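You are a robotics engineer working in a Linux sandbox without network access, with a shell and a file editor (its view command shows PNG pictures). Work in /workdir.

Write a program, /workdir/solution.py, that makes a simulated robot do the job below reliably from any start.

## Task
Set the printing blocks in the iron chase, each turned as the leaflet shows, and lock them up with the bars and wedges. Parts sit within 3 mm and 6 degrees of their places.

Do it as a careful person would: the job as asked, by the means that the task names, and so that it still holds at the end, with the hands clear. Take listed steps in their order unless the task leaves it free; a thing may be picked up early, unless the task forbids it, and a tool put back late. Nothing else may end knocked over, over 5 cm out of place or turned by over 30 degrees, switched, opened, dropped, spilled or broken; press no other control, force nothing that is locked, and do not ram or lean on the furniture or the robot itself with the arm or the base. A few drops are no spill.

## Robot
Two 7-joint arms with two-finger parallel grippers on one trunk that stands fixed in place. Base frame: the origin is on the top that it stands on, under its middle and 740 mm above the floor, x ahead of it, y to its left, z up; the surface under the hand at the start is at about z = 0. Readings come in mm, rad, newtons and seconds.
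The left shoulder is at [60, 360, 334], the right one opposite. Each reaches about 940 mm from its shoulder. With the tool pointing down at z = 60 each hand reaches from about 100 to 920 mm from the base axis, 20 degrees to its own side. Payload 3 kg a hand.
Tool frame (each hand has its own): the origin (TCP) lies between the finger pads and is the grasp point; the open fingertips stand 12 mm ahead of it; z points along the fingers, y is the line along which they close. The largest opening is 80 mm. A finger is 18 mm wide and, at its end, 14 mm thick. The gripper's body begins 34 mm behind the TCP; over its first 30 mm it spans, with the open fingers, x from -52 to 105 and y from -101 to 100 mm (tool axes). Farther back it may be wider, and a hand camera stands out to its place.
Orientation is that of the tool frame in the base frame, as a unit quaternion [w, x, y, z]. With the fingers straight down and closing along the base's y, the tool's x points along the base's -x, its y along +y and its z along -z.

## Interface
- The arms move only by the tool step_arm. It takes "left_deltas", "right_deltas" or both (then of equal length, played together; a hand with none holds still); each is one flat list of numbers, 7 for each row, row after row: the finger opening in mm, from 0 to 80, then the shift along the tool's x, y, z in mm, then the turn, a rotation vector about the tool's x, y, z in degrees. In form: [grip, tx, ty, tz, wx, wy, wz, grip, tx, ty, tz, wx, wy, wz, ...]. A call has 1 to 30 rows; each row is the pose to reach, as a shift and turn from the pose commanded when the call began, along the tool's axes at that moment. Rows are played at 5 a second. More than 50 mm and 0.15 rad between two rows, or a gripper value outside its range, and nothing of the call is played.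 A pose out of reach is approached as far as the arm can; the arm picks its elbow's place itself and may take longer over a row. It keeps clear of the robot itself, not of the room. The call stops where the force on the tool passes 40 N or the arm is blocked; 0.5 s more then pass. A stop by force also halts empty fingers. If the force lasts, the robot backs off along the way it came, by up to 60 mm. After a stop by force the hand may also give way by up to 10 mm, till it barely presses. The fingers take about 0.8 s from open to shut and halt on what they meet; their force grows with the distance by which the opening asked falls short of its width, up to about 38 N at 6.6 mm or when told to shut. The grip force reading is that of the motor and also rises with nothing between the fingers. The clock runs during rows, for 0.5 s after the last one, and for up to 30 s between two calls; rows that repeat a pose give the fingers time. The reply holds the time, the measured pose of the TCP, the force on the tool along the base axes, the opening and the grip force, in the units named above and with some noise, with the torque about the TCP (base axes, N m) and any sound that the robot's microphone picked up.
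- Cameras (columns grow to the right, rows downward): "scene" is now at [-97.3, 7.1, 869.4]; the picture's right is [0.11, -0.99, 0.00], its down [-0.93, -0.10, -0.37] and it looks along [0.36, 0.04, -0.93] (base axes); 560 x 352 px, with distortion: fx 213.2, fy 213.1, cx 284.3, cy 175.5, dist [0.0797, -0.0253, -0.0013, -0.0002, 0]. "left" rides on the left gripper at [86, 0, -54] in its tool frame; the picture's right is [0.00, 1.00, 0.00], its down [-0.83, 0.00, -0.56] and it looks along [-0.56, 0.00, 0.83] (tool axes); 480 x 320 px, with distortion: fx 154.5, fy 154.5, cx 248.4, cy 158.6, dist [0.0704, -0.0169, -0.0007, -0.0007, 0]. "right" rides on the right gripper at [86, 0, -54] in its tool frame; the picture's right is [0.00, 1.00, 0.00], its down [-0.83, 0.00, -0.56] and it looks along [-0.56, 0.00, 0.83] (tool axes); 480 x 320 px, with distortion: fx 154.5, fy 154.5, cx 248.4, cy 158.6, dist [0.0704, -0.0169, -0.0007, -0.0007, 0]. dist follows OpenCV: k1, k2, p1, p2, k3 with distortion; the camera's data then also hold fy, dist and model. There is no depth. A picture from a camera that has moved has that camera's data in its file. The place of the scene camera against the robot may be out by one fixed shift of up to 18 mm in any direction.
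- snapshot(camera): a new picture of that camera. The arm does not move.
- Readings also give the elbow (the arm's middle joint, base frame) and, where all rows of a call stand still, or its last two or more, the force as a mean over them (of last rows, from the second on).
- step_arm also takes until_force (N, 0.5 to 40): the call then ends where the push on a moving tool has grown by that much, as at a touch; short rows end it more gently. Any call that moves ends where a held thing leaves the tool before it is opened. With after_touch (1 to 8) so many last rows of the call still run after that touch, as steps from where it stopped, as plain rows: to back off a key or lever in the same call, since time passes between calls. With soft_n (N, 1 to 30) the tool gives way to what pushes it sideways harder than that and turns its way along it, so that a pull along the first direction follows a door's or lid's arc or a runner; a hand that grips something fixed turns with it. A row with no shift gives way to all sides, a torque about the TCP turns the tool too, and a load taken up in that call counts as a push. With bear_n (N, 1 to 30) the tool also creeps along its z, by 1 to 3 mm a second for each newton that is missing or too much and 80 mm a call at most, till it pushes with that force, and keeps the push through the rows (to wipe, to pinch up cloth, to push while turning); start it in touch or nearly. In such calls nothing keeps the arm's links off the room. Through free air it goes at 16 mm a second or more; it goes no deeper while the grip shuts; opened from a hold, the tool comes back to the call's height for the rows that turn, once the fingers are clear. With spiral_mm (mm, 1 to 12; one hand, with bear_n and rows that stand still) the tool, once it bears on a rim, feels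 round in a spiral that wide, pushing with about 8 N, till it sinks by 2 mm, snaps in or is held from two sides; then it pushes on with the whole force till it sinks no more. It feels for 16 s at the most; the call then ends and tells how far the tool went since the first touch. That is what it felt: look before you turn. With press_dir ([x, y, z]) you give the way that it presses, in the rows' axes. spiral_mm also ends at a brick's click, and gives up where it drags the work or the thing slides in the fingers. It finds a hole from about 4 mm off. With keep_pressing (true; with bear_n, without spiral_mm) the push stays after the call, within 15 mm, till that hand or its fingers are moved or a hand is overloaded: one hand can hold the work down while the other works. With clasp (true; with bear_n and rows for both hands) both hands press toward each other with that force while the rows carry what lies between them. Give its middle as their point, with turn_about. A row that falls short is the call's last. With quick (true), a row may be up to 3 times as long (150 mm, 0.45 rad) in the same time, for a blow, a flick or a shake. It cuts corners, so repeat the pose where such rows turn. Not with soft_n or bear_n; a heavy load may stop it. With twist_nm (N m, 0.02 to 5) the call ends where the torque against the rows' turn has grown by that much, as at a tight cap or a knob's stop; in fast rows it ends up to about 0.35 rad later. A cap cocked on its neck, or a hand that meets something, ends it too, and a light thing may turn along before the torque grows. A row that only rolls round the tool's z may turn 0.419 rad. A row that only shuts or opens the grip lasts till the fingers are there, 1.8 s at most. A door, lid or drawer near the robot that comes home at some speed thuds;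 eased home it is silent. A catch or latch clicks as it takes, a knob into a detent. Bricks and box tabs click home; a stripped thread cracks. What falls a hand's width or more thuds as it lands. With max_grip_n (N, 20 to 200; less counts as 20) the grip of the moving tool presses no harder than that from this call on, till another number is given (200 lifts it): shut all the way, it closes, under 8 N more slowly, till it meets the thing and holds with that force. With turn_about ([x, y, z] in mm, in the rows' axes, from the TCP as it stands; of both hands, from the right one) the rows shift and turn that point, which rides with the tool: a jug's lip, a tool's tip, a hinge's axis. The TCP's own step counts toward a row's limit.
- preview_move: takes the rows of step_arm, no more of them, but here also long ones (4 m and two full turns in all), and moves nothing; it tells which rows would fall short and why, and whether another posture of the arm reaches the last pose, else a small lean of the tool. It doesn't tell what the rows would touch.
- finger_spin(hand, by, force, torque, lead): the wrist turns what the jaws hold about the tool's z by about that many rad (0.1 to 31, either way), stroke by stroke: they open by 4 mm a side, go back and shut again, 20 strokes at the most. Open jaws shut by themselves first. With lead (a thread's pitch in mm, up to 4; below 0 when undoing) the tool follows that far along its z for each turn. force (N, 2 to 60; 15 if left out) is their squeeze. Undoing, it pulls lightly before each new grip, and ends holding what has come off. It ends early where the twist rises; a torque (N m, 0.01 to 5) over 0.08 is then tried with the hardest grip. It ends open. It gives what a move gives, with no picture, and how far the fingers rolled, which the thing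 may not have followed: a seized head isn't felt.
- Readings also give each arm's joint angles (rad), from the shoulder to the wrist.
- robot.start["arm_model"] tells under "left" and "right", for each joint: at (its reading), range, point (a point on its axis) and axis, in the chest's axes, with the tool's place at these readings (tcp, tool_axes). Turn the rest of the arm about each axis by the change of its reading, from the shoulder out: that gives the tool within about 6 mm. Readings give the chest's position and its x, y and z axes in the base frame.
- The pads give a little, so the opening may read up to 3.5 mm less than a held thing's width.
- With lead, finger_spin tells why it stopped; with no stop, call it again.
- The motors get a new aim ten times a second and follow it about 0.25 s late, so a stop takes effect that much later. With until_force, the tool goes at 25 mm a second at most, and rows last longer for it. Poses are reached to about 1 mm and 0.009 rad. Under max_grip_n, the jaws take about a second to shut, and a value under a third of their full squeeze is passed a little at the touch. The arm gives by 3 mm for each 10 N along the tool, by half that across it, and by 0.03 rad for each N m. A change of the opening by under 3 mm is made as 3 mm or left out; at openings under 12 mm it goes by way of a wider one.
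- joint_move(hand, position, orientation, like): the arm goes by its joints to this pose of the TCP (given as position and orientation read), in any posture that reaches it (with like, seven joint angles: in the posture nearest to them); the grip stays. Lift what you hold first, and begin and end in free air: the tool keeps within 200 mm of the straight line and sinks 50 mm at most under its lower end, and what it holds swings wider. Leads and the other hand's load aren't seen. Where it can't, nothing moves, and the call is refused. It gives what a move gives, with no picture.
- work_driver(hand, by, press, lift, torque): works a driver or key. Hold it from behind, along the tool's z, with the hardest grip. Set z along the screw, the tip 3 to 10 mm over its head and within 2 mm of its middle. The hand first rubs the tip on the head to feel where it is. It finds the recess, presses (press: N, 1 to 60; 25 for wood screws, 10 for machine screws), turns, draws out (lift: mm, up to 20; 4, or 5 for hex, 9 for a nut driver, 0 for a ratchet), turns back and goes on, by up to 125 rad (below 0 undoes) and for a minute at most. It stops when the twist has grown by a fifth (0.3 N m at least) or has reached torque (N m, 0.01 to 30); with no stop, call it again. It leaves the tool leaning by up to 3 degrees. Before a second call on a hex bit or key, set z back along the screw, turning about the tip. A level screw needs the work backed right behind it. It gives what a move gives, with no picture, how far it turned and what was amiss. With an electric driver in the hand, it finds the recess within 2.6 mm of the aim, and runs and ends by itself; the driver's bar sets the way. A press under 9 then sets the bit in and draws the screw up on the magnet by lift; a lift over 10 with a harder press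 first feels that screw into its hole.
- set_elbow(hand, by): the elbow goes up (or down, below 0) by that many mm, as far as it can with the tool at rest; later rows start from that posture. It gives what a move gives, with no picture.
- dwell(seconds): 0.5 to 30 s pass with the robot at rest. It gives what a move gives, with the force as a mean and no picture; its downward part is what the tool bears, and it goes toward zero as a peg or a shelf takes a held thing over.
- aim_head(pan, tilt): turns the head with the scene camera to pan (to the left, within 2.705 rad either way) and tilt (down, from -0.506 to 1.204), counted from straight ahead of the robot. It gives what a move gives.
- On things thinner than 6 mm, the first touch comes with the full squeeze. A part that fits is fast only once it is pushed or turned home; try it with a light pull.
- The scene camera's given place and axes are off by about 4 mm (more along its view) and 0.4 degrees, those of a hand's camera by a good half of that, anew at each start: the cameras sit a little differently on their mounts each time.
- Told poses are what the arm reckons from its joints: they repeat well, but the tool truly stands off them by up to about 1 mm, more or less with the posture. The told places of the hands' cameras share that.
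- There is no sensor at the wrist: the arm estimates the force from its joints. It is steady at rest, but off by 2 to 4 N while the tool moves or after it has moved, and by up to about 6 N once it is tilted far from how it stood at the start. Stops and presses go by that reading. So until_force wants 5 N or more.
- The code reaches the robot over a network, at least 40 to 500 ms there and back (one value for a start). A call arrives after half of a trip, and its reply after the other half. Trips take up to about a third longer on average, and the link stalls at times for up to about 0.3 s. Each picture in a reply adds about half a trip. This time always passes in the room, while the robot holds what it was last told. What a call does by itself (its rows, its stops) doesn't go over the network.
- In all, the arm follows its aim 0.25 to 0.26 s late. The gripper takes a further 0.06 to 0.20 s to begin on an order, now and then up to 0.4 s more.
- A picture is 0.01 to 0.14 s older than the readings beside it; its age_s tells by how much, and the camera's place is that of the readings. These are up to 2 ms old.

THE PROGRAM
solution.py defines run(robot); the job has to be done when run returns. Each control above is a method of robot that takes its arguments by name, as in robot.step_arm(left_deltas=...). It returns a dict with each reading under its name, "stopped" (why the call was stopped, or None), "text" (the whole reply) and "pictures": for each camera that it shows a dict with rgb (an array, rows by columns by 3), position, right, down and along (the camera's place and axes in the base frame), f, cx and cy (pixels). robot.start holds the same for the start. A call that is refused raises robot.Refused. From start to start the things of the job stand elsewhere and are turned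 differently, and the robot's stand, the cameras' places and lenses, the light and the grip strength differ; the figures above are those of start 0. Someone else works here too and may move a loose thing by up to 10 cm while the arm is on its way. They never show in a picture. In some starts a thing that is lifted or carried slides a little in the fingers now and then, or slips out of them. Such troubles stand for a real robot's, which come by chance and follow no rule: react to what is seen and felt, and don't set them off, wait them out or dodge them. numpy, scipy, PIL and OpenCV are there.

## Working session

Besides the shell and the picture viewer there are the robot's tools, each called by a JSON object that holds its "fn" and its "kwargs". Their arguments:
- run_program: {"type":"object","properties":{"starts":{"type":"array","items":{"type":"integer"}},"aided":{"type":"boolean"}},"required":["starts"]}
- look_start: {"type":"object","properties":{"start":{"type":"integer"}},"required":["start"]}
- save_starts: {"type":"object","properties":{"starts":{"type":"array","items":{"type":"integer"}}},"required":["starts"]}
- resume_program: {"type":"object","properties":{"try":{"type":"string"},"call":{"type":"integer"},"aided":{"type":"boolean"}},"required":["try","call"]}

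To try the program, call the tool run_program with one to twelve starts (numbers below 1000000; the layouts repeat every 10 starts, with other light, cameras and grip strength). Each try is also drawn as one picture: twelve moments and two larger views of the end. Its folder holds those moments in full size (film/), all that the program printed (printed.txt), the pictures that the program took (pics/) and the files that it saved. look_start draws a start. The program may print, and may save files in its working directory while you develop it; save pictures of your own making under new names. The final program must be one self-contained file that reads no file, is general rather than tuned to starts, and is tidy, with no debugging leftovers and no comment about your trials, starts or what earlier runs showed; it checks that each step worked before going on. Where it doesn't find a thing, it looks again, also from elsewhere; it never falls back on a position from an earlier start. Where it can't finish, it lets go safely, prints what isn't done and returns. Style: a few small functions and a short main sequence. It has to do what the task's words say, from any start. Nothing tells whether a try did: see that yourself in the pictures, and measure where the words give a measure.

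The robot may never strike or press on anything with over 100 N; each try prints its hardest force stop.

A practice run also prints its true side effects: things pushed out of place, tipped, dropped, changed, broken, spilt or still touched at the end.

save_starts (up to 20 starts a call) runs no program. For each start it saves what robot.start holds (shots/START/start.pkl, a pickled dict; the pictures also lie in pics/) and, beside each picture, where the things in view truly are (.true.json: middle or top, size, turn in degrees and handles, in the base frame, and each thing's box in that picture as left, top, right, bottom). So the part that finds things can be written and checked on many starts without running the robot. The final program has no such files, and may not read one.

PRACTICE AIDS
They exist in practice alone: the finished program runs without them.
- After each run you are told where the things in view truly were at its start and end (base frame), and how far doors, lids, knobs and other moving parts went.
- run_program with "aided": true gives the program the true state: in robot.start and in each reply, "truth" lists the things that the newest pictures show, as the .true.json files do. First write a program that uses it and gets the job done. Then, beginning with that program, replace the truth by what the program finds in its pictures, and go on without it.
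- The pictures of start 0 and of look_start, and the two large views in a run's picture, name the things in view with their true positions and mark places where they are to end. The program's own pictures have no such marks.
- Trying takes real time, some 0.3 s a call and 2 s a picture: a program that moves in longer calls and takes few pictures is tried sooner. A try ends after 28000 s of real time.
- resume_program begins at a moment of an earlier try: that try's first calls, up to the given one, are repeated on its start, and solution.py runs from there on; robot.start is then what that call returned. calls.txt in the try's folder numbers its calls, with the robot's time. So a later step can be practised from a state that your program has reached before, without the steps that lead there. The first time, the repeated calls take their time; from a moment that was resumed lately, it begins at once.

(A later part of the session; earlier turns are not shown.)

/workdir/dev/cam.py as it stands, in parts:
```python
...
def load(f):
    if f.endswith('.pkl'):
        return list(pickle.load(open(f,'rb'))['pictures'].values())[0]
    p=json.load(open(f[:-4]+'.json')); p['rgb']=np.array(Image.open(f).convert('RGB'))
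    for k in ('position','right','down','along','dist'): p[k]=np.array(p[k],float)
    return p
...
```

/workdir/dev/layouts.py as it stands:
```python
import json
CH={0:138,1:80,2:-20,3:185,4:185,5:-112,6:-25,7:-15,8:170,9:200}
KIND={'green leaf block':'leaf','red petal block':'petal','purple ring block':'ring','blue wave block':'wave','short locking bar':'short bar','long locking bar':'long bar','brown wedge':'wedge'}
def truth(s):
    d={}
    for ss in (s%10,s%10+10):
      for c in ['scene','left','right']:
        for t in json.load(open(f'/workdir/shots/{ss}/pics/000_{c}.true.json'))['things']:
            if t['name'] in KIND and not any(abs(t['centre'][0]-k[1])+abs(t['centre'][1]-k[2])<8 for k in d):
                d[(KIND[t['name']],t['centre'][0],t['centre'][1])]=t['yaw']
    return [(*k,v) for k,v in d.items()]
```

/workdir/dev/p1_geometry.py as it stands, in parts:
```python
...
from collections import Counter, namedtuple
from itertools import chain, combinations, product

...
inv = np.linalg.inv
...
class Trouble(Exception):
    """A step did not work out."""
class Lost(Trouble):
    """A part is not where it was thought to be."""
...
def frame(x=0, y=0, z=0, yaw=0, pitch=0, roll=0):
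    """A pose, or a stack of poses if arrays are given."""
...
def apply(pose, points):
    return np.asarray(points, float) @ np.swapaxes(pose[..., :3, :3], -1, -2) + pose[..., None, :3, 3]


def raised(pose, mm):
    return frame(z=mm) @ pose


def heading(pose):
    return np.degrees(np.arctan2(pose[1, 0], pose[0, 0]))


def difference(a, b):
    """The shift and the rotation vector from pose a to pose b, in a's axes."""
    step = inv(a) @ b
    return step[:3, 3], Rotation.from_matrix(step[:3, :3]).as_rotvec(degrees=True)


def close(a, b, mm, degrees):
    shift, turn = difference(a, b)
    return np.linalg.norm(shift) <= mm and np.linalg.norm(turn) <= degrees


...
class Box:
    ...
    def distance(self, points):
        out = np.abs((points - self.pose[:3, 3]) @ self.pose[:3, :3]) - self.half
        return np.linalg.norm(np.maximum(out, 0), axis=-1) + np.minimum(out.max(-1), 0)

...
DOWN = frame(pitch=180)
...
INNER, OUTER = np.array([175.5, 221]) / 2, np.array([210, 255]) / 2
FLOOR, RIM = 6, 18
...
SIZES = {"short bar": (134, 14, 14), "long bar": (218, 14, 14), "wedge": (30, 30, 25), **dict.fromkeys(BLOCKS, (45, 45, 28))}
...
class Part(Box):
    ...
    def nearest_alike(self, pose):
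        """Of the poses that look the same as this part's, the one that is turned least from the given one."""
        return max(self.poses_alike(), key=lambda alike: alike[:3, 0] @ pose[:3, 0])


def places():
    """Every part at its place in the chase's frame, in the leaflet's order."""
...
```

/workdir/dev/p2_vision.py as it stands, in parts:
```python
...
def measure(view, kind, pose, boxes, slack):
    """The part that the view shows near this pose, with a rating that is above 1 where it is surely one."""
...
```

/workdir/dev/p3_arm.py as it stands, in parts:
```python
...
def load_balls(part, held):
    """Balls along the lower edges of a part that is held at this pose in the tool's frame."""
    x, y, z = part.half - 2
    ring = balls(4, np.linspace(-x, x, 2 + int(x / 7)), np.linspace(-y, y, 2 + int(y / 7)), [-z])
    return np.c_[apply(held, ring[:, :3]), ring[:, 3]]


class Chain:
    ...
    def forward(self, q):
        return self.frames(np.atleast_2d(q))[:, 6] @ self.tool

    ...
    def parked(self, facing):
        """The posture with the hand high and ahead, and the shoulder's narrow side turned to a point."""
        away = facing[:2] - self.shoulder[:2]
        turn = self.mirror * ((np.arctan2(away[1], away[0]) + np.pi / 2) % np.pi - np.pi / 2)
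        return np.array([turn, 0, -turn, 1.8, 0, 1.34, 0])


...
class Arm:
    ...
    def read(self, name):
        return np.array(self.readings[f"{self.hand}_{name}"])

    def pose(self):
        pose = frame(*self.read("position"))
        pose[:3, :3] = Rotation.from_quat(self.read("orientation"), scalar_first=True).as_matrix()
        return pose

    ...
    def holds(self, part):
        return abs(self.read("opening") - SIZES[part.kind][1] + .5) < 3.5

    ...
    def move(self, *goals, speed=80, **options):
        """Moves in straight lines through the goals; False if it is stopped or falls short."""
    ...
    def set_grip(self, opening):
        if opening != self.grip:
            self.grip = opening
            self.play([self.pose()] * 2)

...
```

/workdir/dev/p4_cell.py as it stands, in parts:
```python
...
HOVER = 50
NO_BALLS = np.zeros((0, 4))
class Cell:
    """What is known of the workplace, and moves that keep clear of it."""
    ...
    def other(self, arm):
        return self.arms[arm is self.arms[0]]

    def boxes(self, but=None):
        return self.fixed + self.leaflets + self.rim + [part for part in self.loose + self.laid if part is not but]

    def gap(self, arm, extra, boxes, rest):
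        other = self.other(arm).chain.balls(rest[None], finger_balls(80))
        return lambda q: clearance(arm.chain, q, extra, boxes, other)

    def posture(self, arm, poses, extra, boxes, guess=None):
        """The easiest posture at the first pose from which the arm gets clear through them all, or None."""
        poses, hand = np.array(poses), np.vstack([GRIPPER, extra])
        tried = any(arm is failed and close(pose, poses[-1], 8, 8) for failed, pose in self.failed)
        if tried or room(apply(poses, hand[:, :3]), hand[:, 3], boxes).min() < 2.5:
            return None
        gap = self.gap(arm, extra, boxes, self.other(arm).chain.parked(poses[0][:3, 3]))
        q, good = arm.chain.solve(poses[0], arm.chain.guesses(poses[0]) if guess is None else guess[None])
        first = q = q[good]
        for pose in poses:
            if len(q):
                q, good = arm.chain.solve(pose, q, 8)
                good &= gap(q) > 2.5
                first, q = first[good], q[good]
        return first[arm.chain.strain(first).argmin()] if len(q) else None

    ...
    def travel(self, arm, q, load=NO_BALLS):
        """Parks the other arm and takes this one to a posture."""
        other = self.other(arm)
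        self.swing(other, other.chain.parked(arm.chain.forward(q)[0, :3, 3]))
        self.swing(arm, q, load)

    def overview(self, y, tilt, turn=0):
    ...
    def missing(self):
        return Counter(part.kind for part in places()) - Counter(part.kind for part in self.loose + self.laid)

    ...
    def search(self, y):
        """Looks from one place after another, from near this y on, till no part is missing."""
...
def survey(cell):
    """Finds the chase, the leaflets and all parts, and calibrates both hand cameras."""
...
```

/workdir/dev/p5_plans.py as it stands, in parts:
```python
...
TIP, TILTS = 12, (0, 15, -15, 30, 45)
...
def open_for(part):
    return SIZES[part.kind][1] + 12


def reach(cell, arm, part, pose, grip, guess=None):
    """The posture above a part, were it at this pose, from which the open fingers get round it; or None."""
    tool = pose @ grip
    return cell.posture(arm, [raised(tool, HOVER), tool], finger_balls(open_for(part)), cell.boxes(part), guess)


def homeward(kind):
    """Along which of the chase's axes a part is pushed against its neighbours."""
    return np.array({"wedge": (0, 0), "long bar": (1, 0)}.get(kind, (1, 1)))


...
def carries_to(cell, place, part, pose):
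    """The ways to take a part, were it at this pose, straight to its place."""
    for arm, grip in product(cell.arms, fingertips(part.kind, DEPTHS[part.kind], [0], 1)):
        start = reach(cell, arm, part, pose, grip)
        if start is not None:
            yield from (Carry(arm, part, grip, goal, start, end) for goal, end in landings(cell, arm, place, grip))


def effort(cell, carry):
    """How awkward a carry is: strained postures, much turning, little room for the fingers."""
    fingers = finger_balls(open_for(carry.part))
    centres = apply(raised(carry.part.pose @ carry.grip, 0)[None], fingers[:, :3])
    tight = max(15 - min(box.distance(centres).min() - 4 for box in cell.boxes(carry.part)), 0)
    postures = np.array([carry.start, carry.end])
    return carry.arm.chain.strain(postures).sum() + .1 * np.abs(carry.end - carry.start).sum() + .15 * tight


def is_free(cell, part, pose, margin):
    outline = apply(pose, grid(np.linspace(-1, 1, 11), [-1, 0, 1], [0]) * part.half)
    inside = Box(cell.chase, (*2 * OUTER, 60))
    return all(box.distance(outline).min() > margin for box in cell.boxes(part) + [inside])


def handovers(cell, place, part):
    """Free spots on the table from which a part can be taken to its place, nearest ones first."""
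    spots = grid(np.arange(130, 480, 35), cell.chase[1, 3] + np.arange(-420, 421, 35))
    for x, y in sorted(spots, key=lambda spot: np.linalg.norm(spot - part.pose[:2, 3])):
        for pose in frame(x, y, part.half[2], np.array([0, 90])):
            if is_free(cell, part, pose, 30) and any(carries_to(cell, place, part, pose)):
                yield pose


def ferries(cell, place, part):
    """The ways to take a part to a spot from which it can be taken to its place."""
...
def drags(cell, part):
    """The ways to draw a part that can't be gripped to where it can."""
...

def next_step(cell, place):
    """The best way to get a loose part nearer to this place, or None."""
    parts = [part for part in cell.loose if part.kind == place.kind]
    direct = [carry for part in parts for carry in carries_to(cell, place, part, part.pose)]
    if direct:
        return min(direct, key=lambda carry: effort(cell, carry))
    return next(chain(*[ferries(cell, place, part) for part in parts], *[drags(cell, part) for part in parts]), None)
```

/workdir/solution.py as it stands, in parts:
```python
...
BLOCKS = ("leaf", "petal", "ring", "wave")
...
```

```bash
cd /workdir/dev && sed -i 's/^from itertools import chain, combinations, product/from itertools import combinations, product/' p1_geometry.py && python - <<'E'
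s=open('p5_plans.py').read()
i=s.index('def next_step')
s=s[:i]+'''def steps(cell, place):
    """The ways to get a loose part to this place or at least nearer to it, best ones first."""
    parts = [part for part in cell.loose if part.kind == place.kind]
    direct = [carry for part in parts for carry in carries_to(cell, place, part, part.pose)]
    yield from sorted(direct, key=lambda carry: effort(cell, carry))
    for part in parts:
        yield from ferries(cell, place, part)
    for part in parts:
        yield from drags(cell, part)
'''
s=s.replace("centres = apply(raised(carry.part.pose @ carry.grip, 0)[None], fingers[:, :3])","centres = apply(carry.part.pose @ carry.grip, fingers[:, :3])")
open('p5_plans.py','w').write(s)
E
cat > p6_job.py <<'E'


# ---------------------------------------------------------------- handling

def look_at(cell, arm, part, mm=8):
    """Brings the poses of a part under the hand and of its loose neighbours up to date."""
    view = arm.view()
    nearby = [other for other in cell.loose if other is not part and other.distance(arm.pose()[:3, 3]) < 130]
    for one in [part] + nearby:
        seen = measure(view, one.kind, one.pose, cell.boxes(one), (mm, mm, 0, 4 if "bar" in one.kind else 12, 0, 0))
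        log("  look", one.kind, np.r_[difference(one.pose, seen.pose)][[0, 1, 5]], "rating %.2f" % seen.rating, on=one is part)
        if seen.rating > 1:
            one.pose = seen.pose
        elif one is part:
            raise Lost(part, "is not where it was")


def lower(cell, arm, pose, short=2):
    """Goes straight down to a pose; if something is in the way, goes up again and remembers it."""
    above = raised(pose, arm.pose()[2, 3] - pose[2, 3])
    arm.move(above)
    arm.move(pose, until_force=10)
    log("  lower", np.r_[difference(pose, arm.pose())], arm.readings["stopped"], arm.read("contact_force"))
    if not close(arm.pose(), pose, 2 + short, 3):
        arm.move(above)
        cell.failed.append((arm, pose))
        raise Trouble("something is in the way")


def pick_up(cell, arm, part, grip, start):
    arm.set_grip(open_for(part))
    cell.travel(arm, start)
    look_at(cell, arm, part)
    if reach(cell, arm, part, part.pose, grip, arm.read("joint angles")) is None:
        raise Trouble(f"there is no room to grip the {part.kind} this way")
    lower(cell, arm, part.pose @ grip)
    arm.set_grip(0)
    log("  grip", arm.read("opening"), arm.read("grasp_force"))
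    if not arm.holds(part):
        let_go(arm, part)
        raise Lost(part, "did not come between the fingers")
    arm.held = part
    arm.move(raised(arm.pose(), HOVER))


def grip_seen(cell, arm, grip):
    """The tool's pose in the held part's frame, as the camera shows it."""
    part = arm.held
    along = np.abs(grip[:2, 0]) > .5
    slack = (*np.where(along, 8, 0), 0, 0, 0, 0)
    seen = measure(arm.view(), part.kind, arm.pose() @ inv(grip), (), slack)
    log("  in hand", np.r_[difference(arm.pose() @ inv(grip), seen.pose)], "rating %.2f" % seen.rating)
    return inv(seen.pose) @ arm.pose() if seen.rating > 1 else grip


def let_go(arm, part):
    arm.held = None
    arm.set_grip(max(SIZES[part.kind][1], arm.read("opening")) + 5)
    arm.move(raised(arm.pose(), HOVER))


def set_down(cell, arm, grip, goal, end):
    part = arm.held
    cell.travel(arm, end, load_balls(part, inv(grip)))
    grip = grip_seen(cell, arm, grip)
    lower(cell, arm, goal @ grip, 6)
    let_go(arm, part)
    part.pose = goal


def carry(cell, arm, part, grip, goal, start, end):
    """Takes a part to the goal; if that fails, puts it back."""
    pick_up(cell, arm, part, grip, start)
    try:
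        set_down(cell, arm, grip, goal, end)
    finally:
        if arm.held:
            set_down(cell, arm, grip, part.pose, start)


def draw(arm, tools, force=8):
    """Bears on a part with the shut fingertips at the first pose and takes it along through the others."""
    arm.set_grip(0)
    arm.move(raised(tools[0], arm.pose()[2, 3] - tools[0][2, 3]))
    arm.move(raised(tools[0], 2), until_force=10)
    arm.move(*[arm.pose()] * 6, *tools[1:], speed=25, bear_n=force, press_dir=(-tools[0][2, :3]).tolist())
    height = arm.pose()[2, 3] - tools[0][2, 3]
    log("  draw", np.r_[difference(tools[-1], arm.pose())], arm.readings["stopped"], arm.read("contact_force"))
    arm.move(raised(arm.pose(), HOVER + TIP))
    return height


def drag(cell, arm, part, grip, goal, start):
    arm.set_grip(0)
    cell.travel(arm, start)
    shift = goal @ inv(part.pose)
    look_at(cell, arm, part)
    draw(arm, [part.pose @ grip, shift @ part.pose @ grip])
    part.pose = shift @ part.pose
    look_at(cell, arm, part, 20)


def slide_home(cell, arm, part, place):
    """Slides a part that lies beside its place till it is seen to sit there."""
    goal = Part(place.kind, arm.chase @ place.pose).nearest_alike(part.pose)
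    part.pose[2, 3] = goal[2, 3]
    home = arm.chase[:2, :2] @ homeward(part.kind)
    for attempt in range(5):
        look_at(cell, arm, part)
        log("  off", np.r_[difference(goal, part.pose)][[0, 1, 5]])
        if attempt and close(part.pose, goal, 2, 2.5):
            return
        turn = 90 * round(heading(inv(part.pose) @ arm.pose() @ DOWN) / 90)
        aside = -10 * np.sign(home @ goal[:2, 1]) * ("bar" in part.kind)
        grip = frame(0, aside, part.half[2], turn) @ DOWN @ frame(z=-TIP)
        if part.kind == "wedge":
            draw(arm, [part.pose @ grip] * 8, 26)
            continue
        tools = [part.pose @ grip]
        if part.kind == "long bar":
            tools += [part.pose @ frame(x) @ grip for x in (4, -4, 0)]
        draw(arm, tools + [frame(*home * mm) @ goal @ grip for mm in (-1, 2)])
        part.pose = goal.copy()
    raise Trouble(f"the {part.kind} does not go home")


# ---------------------------------------------------------------- the job's sequence

def fill(cell, place):
    """Gets a part of the right kind to sit at this place."""
    for _ in range(12):
        try:
            cell.search(cell.chase[1, 3])
            step = next(steps(cell, place), None)
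            if step is None:
                raise Trouble(f"no {place.kind} can be reached")
            log(type(step).__name__, step.arm.hand, step.part.kind, step.part.pose[:2, 3], "->", step.goal[:3, 3], "t", cell.readings["time"])
            (carry if isinstance(step, Carry) else drag)(cell, *step)
            if Box(cell.chase, (*2 * INNER, 100)).distance(step.goal[:3, 3]) < 0:
                slide_home(cell, step.arm, step.part, place)
                cell.loose.remove(step.part)
                cell.laid.append(step.part)
                return
        except Trouble as trouble:
            print(f"Trying again: {trouble}.")
            if isinstance(trouble, Lost):
                cell.loose.remove(trouble.part)
    raise Trouble(f"a {place.kind} could not be set")


def run(robot):
    cell = Cell(robot)
    try:
        survey(cell)
        for place in places():
            fill(cell, place)
    except Trouble as trouble:
        print(f"Not done: {trouble}.")
    for arm in cell.arms:
        cell.swing(arm, arm.chain.parked(cell.chase[:3, 3]))
E
cat > log.py <<'E'


np.set_printoptions(precision=1, suppress=True, linewidth=170)
def log(*a, on=True):
    if on: print(*a)
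E
cat > build.sh <<'E'
cd /workdir/dev; cat p1_geometry.py p2_vision.py p3_arm.py p4_cell.py p5_plans.py p6_job.py "$@" > ../solution.py; python -m py_compile ../solution.py && wc -l ../solution.py
E
sh build.sh log.py
cat > t9.py <<'E'
# offline planning test with true part poses
import sys,pickle,time,glob; sys.path.insert(0,'/workdir/dev')
exec(''.join(open(f'/workdir/dev/{f}.py').read() for f in('p1_geometry','p2_vision','p3_arm','p4_cell','p5_plans','p6_job','log')))
from layouts import KIND
TURN={'leaf':0,'ring':0,'wave':90,'petal':-90}
CAL=pickle.load(open('/tmp/cal.pkl','rb')); LEAF=pickle.load(open('/tmp/leaf.pkl','rb'))
def D(s): return '/workdir/runs/'+('005_start0' if s==0 else f'006_start{s}')
class R:
    class Refused(Exception): pass
def make(s):
    r=R(); r.start=pickle.load(open(f'/workdir/shots/{s}/start.pkl','rb')); cell=Cell(r); cell.chase=CAL[s,'right'][1]
    cell.fixed.append(Box(cell.chase @ frame(0, 760, 500), (2000, 100, 1000)))
    for a in cell.arms:
        a.chase=cell.chase
        def swing(q,a=a): cell.readings[a.hand+'_joint angles']=q.copy(); cell.n+=1; return True
        a.swing=swing; cell.readings[a.hand+'_joint angles']=a.chain.parked(cell.chase[:3,3])
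    cell.n=0
    for side, (dx, dy) in product((-1, 1), np.eye(2)):
        middle, thick = side * (INNER + OUTER) / 2, OUTER - INNER
        size = (*np.where([dx, dy], thick, 2 * OUTER), RIM)
        cell.rim.append(Box(cell.chase @ frame(dx * middle[0], dy * middle[1], RIM / 2), size))
    cell.leaflets=[Box(*b) for b in LEAF[s]]; T=[]
    for n in ['mid0','mid1','left0','left1','right0','right1']:
        t=pickle.load(open(f'{D(s)}/view_{n}.pkl','rb'))['truth']
        for t in (t['things'] if isinstance(t,dict) else t):
            if t['name'] in KIND and not any(np.hypot(t['centre'][0]-u[1],t['centre'][1]-u[2])<5 for u in T): T.append((KIND[t['name']],*t['centre'][:2],t['yaw']))
    cell.loose=[Part(k,frame(x,y,SIZES[k][2]/2,yaw+TURN.get(k,0))) for k,x,y,yaw in T]
    return cell
if __name__=='__main__':
  for s in map(int,sys.argv[1]):
    cell=make(s); print('layout',s,len(cell.loose),dict(cell.missing())); T0=time.time(); out=''
    for place in places():
        for k in range(4):
            t0=time.time(); st=next(steps(cell,place),None); dt=time.time()-t0
            if st is None: print('  NONE',place.kind,[p.pose[:2,3] for p in cell.loose if p.kind==place.kind],'%.1f'%dt); break
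            inside=Box(cell.chase,(*2*INNER,100)).distance(st.goal[:3,3])<0; a=st.arm; t0=time.time(); n0=cell.n
            try:
                cell.readings[a.hand+'_opening']=open_for(st.part); cell.travel(a,st.start)
                if isinstance(st,Carry): cell.readings[a.hand+'_opening']=SIZES[st.part.kind][1]; cell.travel(a,st.end,load_balls(st.part,inv(st.grip)))
            except Trouble as e: print('  route',e,st.part.kind,st.part.pose[:2,3],st.goal[:2,3])
            out+=f'{a.hand[0]}{cell.n-n0} '
            if not inside or dt>3 or time.time()-t0>3: print('  ',type(st).__name__,a.hand,place.kind,st.part.pose[:2,3],st.goal[:2,3],'tilt %.0f'%np.degrees(np.arccos(-st.grip[2,2])),'%.1f %.1f'%(dt,time.time()-t0))
            st.part.pose=st.goal
            if inside: st.part.pose=cell.chase@place.pose; cell.loose.remove(st.part); cell.laid.append(st.part); break
    print('  ',out,'%.0fs'%(time.time()-T0))
E
export OMP_NUM_THREADS=1 OPENBLAS_NUM_THREADS=1; (timeout 550 python t9.py 01234 > /tmp/a.txt 2>&1 &  timeout 550 python t9.py 56789 > /tmp/b.txt 2>&1; wait); cat /tmp/a.txt /tmp/b.txt
```

```text
1094 ../solution.py
layout 0 18 {}
   Carry left leaf [120. -73.] [130.  -71.2] tilt 15 0.1 0.0
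   Carry left ring [ 203. -173.] [ 375.  -211.2] tilt 0 4.7 0.0
   Carry left ring [168. 533.] [305.  383.8] tilt 30 1.1 0.0
   Carry left long bar [355. 470.] [305.  418.8] tilt 0 1.2 0.1
   Carry left wedge [ 128. -259.] [ 165.  -246.2] tilt 15 0.1 0.0
   l5 r5 l4 l4 l4 l4 r4 r4 r6 l4 r4 r4 r4 r4 l4 l4 l5 r5 r4 r4 l4 l3  12s
layout 1 16 {'wedge': 1}
   Carry left leaf [  36. -212.] [ 130.  -155.6] tilt 15 0.2 0.1
   Carry left petal [174. 470.] [200.  334.4] tilt 45 1.0 0.0
   Carry left wave [305. 469.] [375.  474.4] tilt 15 1.5 0.0
   Carry left wedge [111. -61.] [235.  -85.6] tilt 45 2.0 0.2
  NONE wedge [] 0.0
   r4 r4 l4 l5 l3 r4 l4 l5 r4 l4 r4 r4 l4 l4 l3 r4 l5 l6 r4 l4  9s
layout 2 16 {'wedge': 1}
   Carry left petal [159.  22.] [130.   95.6] tilt 15 0.2 0.0
   Carry right wave [ -2. 205.] [130.  200.6] tilt 15 0.2 0.8
   Carry right wave [223. 447.] [270.  410.6] tilt 30 0.5 0.0
   Carry left short bar [ 467. -194.] [ 445.  -219.4] tilt 0 0.2 1.7
  NONE wedge [] 0.0
   l4 l4 l4 l4 r4 r4 l4 r4 l4 l3 l4 r6 r3 r5 r6 l6 l4 r4 r3 l4  8s
layout 3 17 {}
   Carry left petal [276. 588.] [270.  609.9] tilt 15 0.5 0.0
   Carry left leaf [283. 482.] [270.  399.9] tilt 30 1.3 0.0
   Carry left ring [   9. -161.] [270.  -55.1] tilt 15 2.2 0.0
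   Carry left petal [116. 557.] [270.  399.9] tilt 45 3.1 0.0
   Carry left petal [136.  43.] [130.   84.9] tilt 30 0.2 0.0
   Carry left wave [379. 493.] [305.  399.9] tilt 15 2.9 0.1
   Carry left wave [ 262. -141.] [ 305.  -125.1] tilt 0 1.3 0.0
   Drag left long bar [442. 228.] [459.5 197.7] tilt 15 0.3 0.1
   Carry left long bar [459.5 197.7] [340.  364.9] tilt 0 0.3 7.6
   r4 r4 l3 l3 l4 r5 l4 r4 l4 r5 l4 r4 l5 r4 l5 r4 l4 r4 l5 r4 l3 l5 r5 r4 r4 l4  24s
layout 4 16 {'wedge': 1}
   Carry left ring [ 150. -101.] [165.  -55.6] tilt 0 1.1 0.0
   Carry right petal [242. 475.] [130.  189.4] tilt 30 4.4 0.8
   Drag right petal [180. 360.] [210.3 377.5] tilt 45 0.3 0.7
   Carry right petal [210.3 377.5] [130.  189.4] tilt 30 2.5 0.8
   Carry left ring [ 50. 546.] [270.  609.4] tilt 45 2.5 0.0
   Carry left wave [ 215. -189.] [235.  -90.6] tilt 0 4.3 0.0
   Carry right wave [173. 279.] [130.  189.4] tilt 15 0.1 0.3
   Carry left long bar [383. 502.] [305.  399.4] tilt 0 3.0 0.0
  NONE wedge [] 0.0
   r4 r4 r4 l4 l3 r4 r6 r3 r3 r5 r4 l4 l4 r4 r4 l4 r4 r5 r3 r4 l4 r6 r4 r4  25s
layout 5 16 {'wedge': 1}
   Carry left petal [ 300. -409.] [ 305.  -389.2] tilt 15 0.5 0.0
   Carry right wave [ 205. -531.] [ 270.  -389.2] tilt 30 2.8 0.0
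   Carry right wedge [ 417. -465.] [ 340.  -389.2] tilt 15 4.4 0.0
  NONE wedge [] 0.0
   r5 r6 r4 r4 l4 l4 l5 l4 l4 r4 r4 l5 r4 l5 l4 l5 l4 r4 l5  12s
layout 6 16 {'wedge': 1}
   Carry right petal [192. 389.] [200.  268.8] tilt 15 0.3 1.1
   Carry right wave [151.  20.] [130.   93.8] tilt 15 0.2 0.1
  NONE wedge [] 0.0
   r4 r4 l4 l4 r4 l5 r6 r3 l6 l4 r4 l5 r4 r3 r3 l5 r3 l4  5s
layout 7 16 {'wedge': 1}
   Carry left petal [104. -66.] [130. -81.] tilt 30 0.2 0.1
   Drag left petal [134.  21.] [151.5  51.3] tilt 30 0.1 0.0
   Carry right wave [ 262. -433.] [ 270. -396.] tilt 45 0.6 0.1
  NONE short bar [array([497.,  31.])] 1.3
   Carry right long bar [270. 405.] [270. 409.] tilt 15 0.5 0.1
   Carry right wedge [ 515. -442.] [ 445. -431.] tilt 15 0.1 5.3
  NONE wedge [] 0.0
   r4 l5 l5 l4 r4 l5 l4 l2 r4 l4 r4 l4 r5 r5 l5 r6 r4 r4 r5 r3  12s
layout 8 17 {'wedge': 1}
   Carry left ring [164. -74.] [165.  -55.9] tilt 0 0.7 0.0
   Carry left ring [203. 439.] [270.  399.1] tilt 45 1.4 0.0
   Carry left wave [428. 380.] [305.  399.1] tilt 15 0.6 0.1
   Carry right long bar [374. 454.] [130.  119.1] tilt 0 1.7 1.6
   Carry left wedge [ 63. -98.] [165.  -55.9] tilt 15 1.2 0.1
  NONE wedge [] 0.0
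   r4 r4 r4 l4 l3 r4 r6 l4 l5 r5 r4 r4 l5 r4 l4 r6 r5 r5 r4 l5 r4  12s
layout 9 17 {}
   Carry left petal [182. 458.] [340.  435.9] tilt 45 1.1 0.0
  NONE wave [array([ 64., 490.])] 3.4
   Carry left long bar [202. 629.] [305.  400.9] tilt 0 3.6 0.0
   Drag right wedge [167. 244.] [149.5 274.3] tilt 15 0.1 0.0
   Carry right wedge [149.5 274.3] [130.  225.9] tilt 15 0.1 0.0
   r4 r3 l4 l4 r4 r4 l4 l4 l4 r4 r4 r7 r4 l4 r6 r4 r4 r2 r4 r3  15s
```

{"fn": "run_program", "kwargs": {"starts": [0]}}

```text
start 0: the program crashed; ended at 740 s after 457 calls; force stops 1, the hardest at 40 N; side effects: none; picture: runs/008_start0/film.png
truly, at the start (base frame, mm): green leaf block middle [407.0, 393.0, 14.0], turned -132.0 degrees; red petal block middle [497.0, -308.0, 14.0], turned -100.0 degrees; red petal block middle [24.0, 199.0, 14.0], turned -13.0 degrees; green leaf block middle [120.0, -73.0, 14.0], turned 20.0 degrees; purple ring block middle [203.0, -173.0, 14.0], turned 117.0 degrees; red petal block middle [103.0, 154.0, 14.0], turned 142.0 degrees; red petal block middle [251.0, -264.0, 14.0], turned -37.0 degrees; blue wave block middle [336.0, 561.0, 14.0], turned -88.0 degrees; blue wave block middle [453.0, -142.0, 14.0], turned 13.0 degrees; blue wave block middle [232.0, -57.0, 14.0], turned 17.0 degrees; blue wave block middle [218.0, 369.0, 14.0], turned -4.0 degrees; short locking bar middle [303.0, -157.0, 7.0], turned -133.0 degrees; long locking bar middle [355.0, 470.0, 7.0], turned 174.0 degrees; brown wedge middle [403.0, 298.0, 13.0], turned 17.0 degrees; brown wedge middle [457.0, 105.0, 13.0], turned 99.0 degrees; brown wedge middle [128.0, -259.0, 13.0], turned -157.0 degrees
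truly, at the end (base frame, mm): green leaf block middle [371.0, 228.0, 20.0], turned -180.0 degrees; red petal block middle [371.0, 183.0, 20.0], turned -90.0 degrees; red petal block middle [27.0, 194.0, 14.0], turned -13.0 degrees; green leaf block middle [371.0, 93.0, 20.0], turned 90.0 degrees; purple ring block middle [326.0, 228.0, 20.0], turned 90.0 degrees; red petal block middle [326.0, 182.0, 20.0], turned 0.0 degrees; red petal block middle [371.0, 138.0, 20.0], turned 180.0 degrees; purple ring block middle [168.0, 533.0, 14.0], turned 55.0 degrees; blue wave block middle [336.0, 561.0, 14.0], turned -88.0 degrees; blue wave block middle [453.0, -142.0, 14.0], turned 13.0 degrees; blue wave block middle [232.0, -57.0, 14.0], turned 17.0 degrees; blue wave block middle [218.0, 369.0, 14.0], turned -4.0 degrees; short locking bar middle [303.0, -157.0, 7.0], turned -133.0 degrees; long locking bar middle [355.0, 470.0, 7.0], turned 174.0 degrees; brown wedge middle [403.0, 298.0, 13.0], turned 17.0 degrees; brown wedge middle [457.0, 105.0, 13.0], turned 99.0 degrees
ing 1.42
  lower [ 0.4  0.6  0.2 -0.1 -0.2  0.3] None [-1.   0.3  2.9]
  grip 44.2 38.1
  in hand [-2.3 -0.   0.  -0.   0.   0. ] rating 1.25
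  lower [ 0.3 -0.2  0.1  0.   0.   0. ] None [-1.  -2.3  3.2]
Trying again: the left arm finds no way.
Carry right petal [ 25.2 195.9] -> [321.2 118.2  20. ] t 653.2
  look petal [2.1 0.7 0.2] rating 1.43
  lower [-0.3 -0.3 -0.3 -0.   0.  -0.3] None [-0.5 -1.1  1.9]
  grip 44.2 37.9
  in hand [ 0.4  0.   0.  -0.   0.  -0. ] rating 1.26
  lower [-0.1 -0.1 -0.5 -0.   0.  -0.3] stopped in row 4 (right hand): the force on the tool changed by as much as was asked; the commanded pose now lies on the row's line, as far along as the tool got [-1.3 -0.3  2.3]
Trying again: the left arm finds no way.
Carry right petal [ 25.4 193.7] -> [321.2 118.2  20. ] t 675.4
  look petal [-0.2  0.4  0.3] rating 1.42
  lower [ 0.1  0.4 -0.1  0.   0.   0. ] None [-2.1 -0.5  1.8]
  grip 44.2 37.9
  in hand [-0.6 -0.   0.  -0.   0.   0. ] rating 1.27
  lower [-0.4 -0.4 -0.2  0.1  0.1  0.2] None [-1.8 -0.5  1.3]
Trying again: the left arm finds no way.
Carry right petal [ 25.9 193.8] -> [321.2 118.2  20. ] t 696.9
  look petal [0.5 1.  0.2] rating 1.42
  lower [-0.4  0.4 -0.5  0.1  0.1 -0.2] None [-1.6  0.1  1.1]
  grip 44.2 38.0
  in hand [ 0.8 -0.   0.  -0.   0.  -0. ] rating 1.27
  lower [-0.1 -0.  -0.6  0.  -0.4 -0.2] stopped in row 4 (right hand): the force on the tool changed by as much as was asked; the commanded pose now lies on the row's line, as far along as the tool got [-1.6 -0.1  1.1]
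Trying again: the left arm finds no way.
Carry right petal [ 26.7 193.1] -> [321.2 118.2  20. ] t 717.9
  look petal [-0.2  0.5  0.3] rating 1.42
  lower [ 0.1 -0.  -0.5  0.2  0.1  0.1] None [-2.4 -0.2  3. ]
  grip 44.2 37.9
  in hand [-0.3 -0.   0.   0.   0.   0. ] rating 1.24
  lower [-0.2 -0.1 -0.5 -0.2 -0.1  0.1] None [-1.5 -2.   4.1]
Trying again: the left arm finds no way.
Not done: a petal could not be set.
Traceback (most recent call last):
  File "solution.py", line 1089, in run
    cell.swing(arm, arm.chain.parked(cell.chase[:3, 3]))
    ~~~~~~~~~~^^^^^^^^^^^^^^^^^^^^^^^^^^^^^^^^^^^^^^^^^^
  File "solution.py", line 709, in swing
    raise Trouble(f"the {arm.hand} arm finds no way")
<run_path>.Trouble: the left arm finds no way
```

```bash
cd /workdir && cut -c1-150 runs/008_start0/printed.txt | head -120
```

```text
Carry left leaf [406.5 393.5] -> [365.6 209.1  20. ] t 91.8
  look leaf [ 0.1 -0.2 -0.2] rating 1.34
  lower [-0.4  0.4  0.6 -0.  -0.3 -0.3] None [-0.4  0.3 -0.3]
  grip 44.2 37.7
  in hand [ 6.2  0.   0.  -0.  -0.  -0. ] rating 0.55
  lower [ 0.3 -0.3 -4.5 -0.   0.3 -0.1] stopped in row 4 (left hand): the force on the tool changed by as much as was asked; the commanded pose now li
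  look leaf [0.5 0.5 0.2] rating 1.32
  off [ -5.5 -18.    0.2]
  draw [-0.3  0.7 -0.2  0.   0.   0. ] None [-2.6 -2.8  8.9]
  look leaf [ 0.  -1.1 -0.2] rating 1.32
  off [ 0.  -1.1 -0.2]
Carry right petal [ 499.  -308.9] -> [366.2 163.2  20. ] t 154.4
  look petal [0.3 0.3 0.9] rating 1.42
  lower [ 0.4 -0.2 -0.6 -0.1 -0.1 -0.1] None [-1.6  0.   1.5]
  grip 44.2 37.9
  in hand [ 6.2 -0.   0.  -0.  -0.   0. ] rating 1.04
  lower [  0.7  -0.4 -14.    0.1   0.1   0.1] stopped in row 4 (right hand): the force on the tool changed by as much as was asked; the commanded pose
  in hand [ 6.3 -0.   0.  -0.   0.   0. ] rating 1.14
  lower [ 0.1 -0.2 -5.3  0.2 -0.  -0.4] stopped in row 4 (right hand): the force on the tool changed by as much as was asked; the commanded pose now l
Trying again: something is in the way.
Carry right petal [ 498.7 -309.1] -> [366.2 163.2  20. ] t 193.2
  look petal [-6.3  0.7  0.5] rating 1.41
  lower [ 0.   0.3  0.5 -0.2  0.  -0.2] None [-0.5  0.7  1.2]
  grip 44.2 37.9
  in hand [ 0.9  0.   0.  -0.  -0.  -0. ] rating 1.17
  lower [ 0.2  0.2 -0.4 -0.1  0.1 -0.1] None [-1.9  0.4  0. ]
  look petal [-0.6  1.1  0.2] rating 1.41
  off [ 5.4 19.6  0.2]
  draw [-0.3 -0.3 -0.4  0.1 -0.1 -0.1] None [-3.8 -2.9  9.5]
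  look petal [ 0.2  0.3 -0.2] rating 1.42
  off [ 0.2  0.3 -0.2]
Carry left petal [ 252.5 -264.5] -> [365.6 119.1  20. ] t 233.9
  look petal [ 0.2 -1.6 -0.1] rating 1.41
  lower [-0.3 -0.5 -0.4  0.1  0.2 -0.1] None [-1.3 -0.9  0.3]
  grip 44.2 37.9
  in hand [ 0.   2.4  0.  -0.   0.  -0. ] rating 1.30
  lower [ 0.2  0.1 -0.2 -0.1  0.1  0.1] None [ 0.4 -0.6  1.5]
  look petal [ 0.  -1.5 -0.3] rating 1.38
  off [-18.5   4.5  -0.3]
  draw [-0.4  0.8 -0.3  0.1  0.1  0.2] None [-3.4 -0.1  9.1]
  look petal [-0.4 -0.2 -0.2] rating 1.40
  off [-0.4 -0.2 -0.2]
Carry left leaf [120.8 -74.4] -> [130.  -71.3  14. ] t 276.2
  look leaf [-0.3  1.2  0.5] rating 1.28
  lower [-0.7  0.6 -0.6  0.   0.  -0.2] None [-0.9  0.7 -1.4]
  grip 44.2 38.1
  in hand [-0.  -1.2  0.  -0.  -0.   0. ] rating 1.04
  lower [-0.8  0.  -0.4 -0.3  0.  -0.1] None [-1.1  1.2  3.4]
Carry left leaf [130.  -71.3] -> [365.6  74.1  20. ] t 302.8
  look leaf [-0.5  1.5  0.3] rating 1.32
Trying again: there is no room to grip the leaf this way.
Carry left leaf [129.5 -69.8] -> [130.  -71.3  14. ] t 312.8
  look leaf [ 0.4  0.2 -0.2] rating 1.32
  lower [-0.4 -0.9 -0.4 -0.2  0.1  0.2] None [ 1.6 -0.7  0. ]
  grip 44.2 37.7
  in hand [-0.4 -0.   0.  -0.   0.  -0. ] rating 1.16
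  lower [-0.1  0.1 -0.7 -0.2 -0.1 -0. ] None [-1.3  1.2  1.3]
Carry left leaf [130.  -71.3] -> [365.6  74.1  20. ] t 338.2
  look leaf [ 0.2 -0.1 -0.1] rating 1.34
  lower [ 0.3 -0.3 -0.1 -0.2 -0.2 -0.1] None [-2.4  0.7  1.1]
  grip 44.2 37.2
  in hand [ 0.  -0.7  0.  -0.  -0.  -0. ] rating 0.92
  lower [ 0.4 -0.3  0.   0.1 -0.2  0.2] None [-0.1  0.3  0.4]
  look leaf [-0.2  0.6  0.1] rating 1.28
  off [-18.7   6.6   0.1]
  draw [ 1.3 -2.9 -0.4 -0.   0.3  0. ] stopped in row 11 (left hand): the force on the tool passed its limit at 40 N (the readings are from after the 
  look leaf [-2.2 -0.   0.1] rating 1.32
  off [-2.2 -0.   0.1]
  draw [ 0.4 -0.7 -0.3  0.1 -0.1  0. ] None [-3.4 -1.9  9.9]
  look leaf [-0.2  0.4  0.3] rating 1.33
  off [-0.2  0.4  0.3]
Carry left ring [ 202.6 -173.5] -> [ 375.  -211.3   14. ] t 382.7
  look ring [ 0.  -0.2  0.1] rating 1.41
  lower [ 0.  -0.   0.3 -0.1  0.1 -0.3] None [ 0.2 -0.6  0.5]
  grip 44.2 37.4
  in hand [ 0.1 -0.   0.   0.   0.  -0. ] rating 1.25
  lower [-0.1 -0.1 -0.5 -0.1 -0.3  0.2] None [-0.4 -0.4  0.7]
Carry right ring [ 375.  -211.3] -> [321.2 208.2  20. ] t 413.2
  look ring [ 1.  -0.7 -1.1] rating 1.44
  lower [-0.1  0.4  0.4  0.2 -0.   0.2] None [-1.9 -1.2  0.9]
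  grip 44.2 38.0
  in hand [ 0.4  0.   0.  -0.   0.  -0. ] rating 1.17
  lower [-0.6 -0.3 -0.1  0.  -0.2  0.1] None [-1.3  0.1  2.1]
  look ring [-0.3 -1.5  0. ] rating 1.42
  off [ -6.3 -20.    0. ]
  draw [ 0.7  0.9 -0.3 -0.1 -0.   0.1] None [-5.1 -4.   8.5]
  look ring [0.  0.  0.7] rating 1.43
  off [0.  0.  0.7]
Carry right petal [103.1 152. ] -> [321.2 163.2  20. ] t 450.6
  look petal [ 0.6 -0.1 -0.3] rating 1.39
  lower [-0.3 -0.   0.6  0.   0.1 -0.3] None [-1.8 -1.4  1.6]
  grip 44.2 37.5
  in hand [ 0.  3.  0. -0. -0. -0.] rating 1.20
  lower [-0.3  0.3 -0.1 -0.1  0.2  0.2] None [-0.8 -0.1  1.8]
  look petal [ 0.3 -1.8  0.1] rating 1.39
  off [18.8 -7.8  0.1]
  draw [ 0.6  0.1 -0.3  0.   0.   0.2] None [-5.4 -3.5 10. ]
  look petal [-0.2 -0.   0.1] rating 1.40
  off [-0.2 -0.   0.1]
Carry right petal [ 24.9 197.7] -> [321.2 118.2  20. ] t 487.9
  look petal [-0.5 -0.2 -0.2] rating 1.42
  lower [-0.1  0.1 -0.4  0.1 -0.1  0.4] None [-2.4 -1.5  2.3]
  grip 44.2 37.7
Trying again: the left arm finds no way.
Carry right petal [ 24.8 198.3] -> [321.2 118.2  20. ] t 505.9
Trying again: a petal slipped out of the fingers.
Carry right petal [ 24.2 199.1] -> [321.2 118.2  20. ] t 515.7
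  look petal [ 0.8  1.  -0.5] rating 1.43
  lower [-0.2 -0.1  0.1  0.   0.2  0.1] None [-1.6 -0.6  1.9]
  grip 44.2 37.8
  in hand [-0.  0.  0.  0.  0.  0.] rating 1.26
  lower [ 0.2  0.2 -0.1 -0.2 -0.3 -0.3] stopped in row 4 (right hand): the force on the tool changed by as much as was asked; the commanded pose now l
Trying again: the left arm finds no way.
Carry right petal [ 25. 198.] -> [321.2 118.2  20. ] t 547.0
  look petal [-0.2  0.   0.3] rating 1.42
  lower [ 0.4 -0.3 -0.4  0.5 -0.1 -0.2] None [-2.9 -0.5  2.2]
  grip 44.2 37.7
  in hand [-0.3 -0.   0.   0.   0.  -0. ] rating 1.26
  lower [-0.   0.5 -0.4 -0.1 -0.4  0.3] None [-1.3  0.2  3.9]
Trying again: the left arm finds no way.
```

View /workdir/runs/008_start0/film.png

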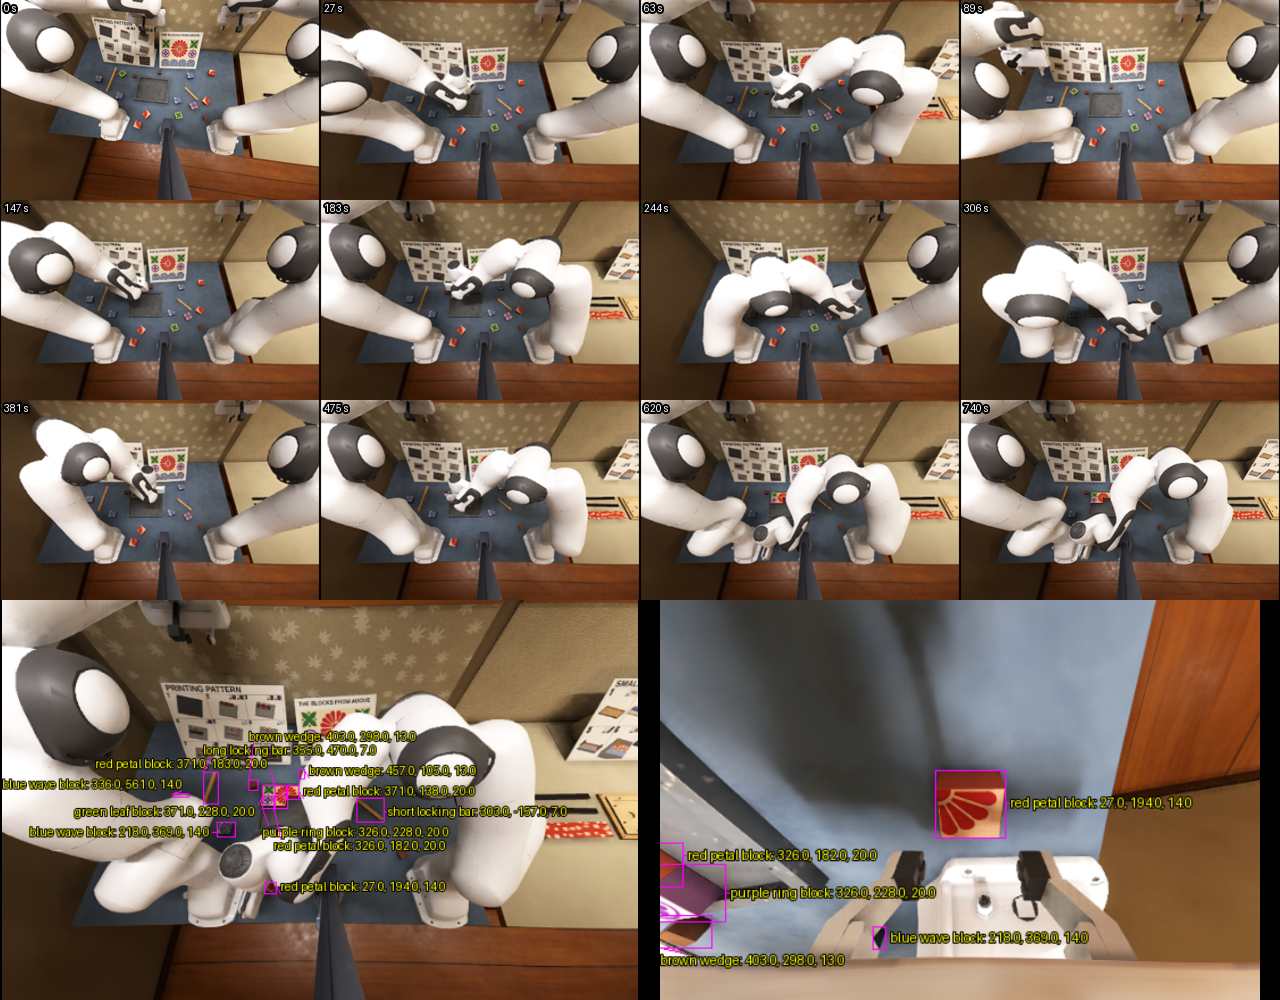

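```bash
cd /workdir/dev && python - <<'E'
s=open('p4_cell.py').read()
s=s.replace('''        """Parks the other arm and takes this one to a posture."""
        other = self.other(arm)
        self.swing(other, other.chain.parked(arm.chain.forward(q)[0, :3, 3]))
        self.swing(arm, q, load)
''','''        """Takes this arm to a posture, with the other one parked out of its way."""
        other = self.other(arm)
        now, rest = other.read("joint angles"), other.chain.parked(arm.chain.forward(q)[0, :3, 3])
        at_rest = np.abs(now - rest)[[1, 3]].max() < .1
        in_way = np.abs(now - rest).max() > .1 and self.gap(arm, NO_BALLS, [], now)(q[None]) < 45
        if in_way or not at_rest:
            if np.linalg.norm(arm.pose()[:2, 3] - other.chain.shoulder[:2]) < 280:
                aside = frame(320, .25 * arm.chain.shoulder[1], 120) @ DOWN
                self.swing(arm, self.posture(arm, [aside], NO_BALLS, []), load)
            self.swing(other, rest)
        self.swing(arm, q, load)
''')
s=s.replace('''    def posture(self, arm, poses, extra, boxes, guess=None):''','''    def posture(self, arm, poses, extra, boxes, margin=2.5, guess=None):''')
s=s.replace("boxes).min() < 2.5:","boxes).min() < min(margin, 2.5):").replace("good &= gap(q) > 2.5","good &= gap(q) > margin")
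open('p4_cell.py','w').write(s)
s=open('p5_plans.py').read()
s=s.replace('''def reach(cell, arm, part, pose, grip, guess=None):''','''def reach(cell, arm, part, pose, grip, **options):''').replace("cell.boxes(part), guess)","cell.boxes(part), **options)")
s=s.replace('''            if is_free(cell, part, pose, 30) and any(carries_to(cell, place, part, pose)):
''','''            around = [frame(dx, dy) @ pose for dx, dy in ((-12, -12), (-12, 12), (12, 0))]
            if is_free(cell, part, pose, 30) and all(any(carries_to(cell, place, part, near)) for near in around):
''')
open('p5_plans.py','w').write(s)
s=open('p6_job.py').read()
s=s.replace('''part.pose, grip, arm.read("joint angles")) is None''','''part.pose, grip, margin=0, guess=arm.read("joint angles")) is None''')
i,j=s.index('def grip_seen'),s.index('def let_go')
s=s[:i]+s[j:]
s=s.replace('''    grip = grip_seen(cell, arm, grip)
    lower(cell, arm, goal @ grip, 6)
''','''    if part.kind not in BLOCKS: debug_view(arm, 'held', part, grip)
    lower(cell, arm, goal @ grip, 7)
''')
s=s.replace('''    finally:
        if arm.held:
            set_down(cell, arm, grip, part.pose, start)
''','''    finally:
        if arm.held:
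            put_back(cell, arm, grip, start)
''')
s=s.replace('''def carry(cell''','''def put_back(cell, arm, grip, start):
    """Sets the held part down where it came from, or else gently where it is."""
    part = arm.held
    try:
        set_down(cell, arm, grip, part.pose, start)
    finally:
        if arm.held:
            arm.move(raised(arm.pose(), TIP - arm.pose()[2, 3]), until_force=8)
            part.pose = arm.pose() @ inv(grip)
            let_go(arm, part)


def carry(cell''')
s=s.replace("speed=25, bear_n=force,","speed=25, bear_n=force, until_force=force + 12,").replace("for mm in (-1, 2)]","for mm in (-1, 1.3)]")
s=s.replace('''    view = arm.view()
    nearby''','''    view = arm.view()
    if part.kind not in BLOCKS: debug_view(arm, 'look', part, None, view)
    nearby''')
s=s.replace('arm.readings["stopped"]','str(arm.readings["stopped"])[:70]')
open('p6_job.py','w').write(s)
E
cat > log.py <<'E'


import pickle
np.set_printoptions(precision=1, suppress=True, linewidth=170)
def log(*a, on=True):
    if on: print(*a)
COUNT = [0]
def debug_view(arm, name, part, grip, view=None):
    view = view or arm.view(); COUNT[0] += 1
    pickle.dump(dict(picture=view.lens, tool=view.tool, opening=arm.read("opening"), mount=arm.mount, chase=arm.chase, kind=part.kind, pose=part.pose.copy(), grip=grip, hand=arm.hand),
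                open(f"view_{COUNT[0]:02d}_{name}_{part.kind.replace(' ', '_')}.pkl", "wb"))
E
sh build.sh log.py
```

```text
1111 ../solution.py
```

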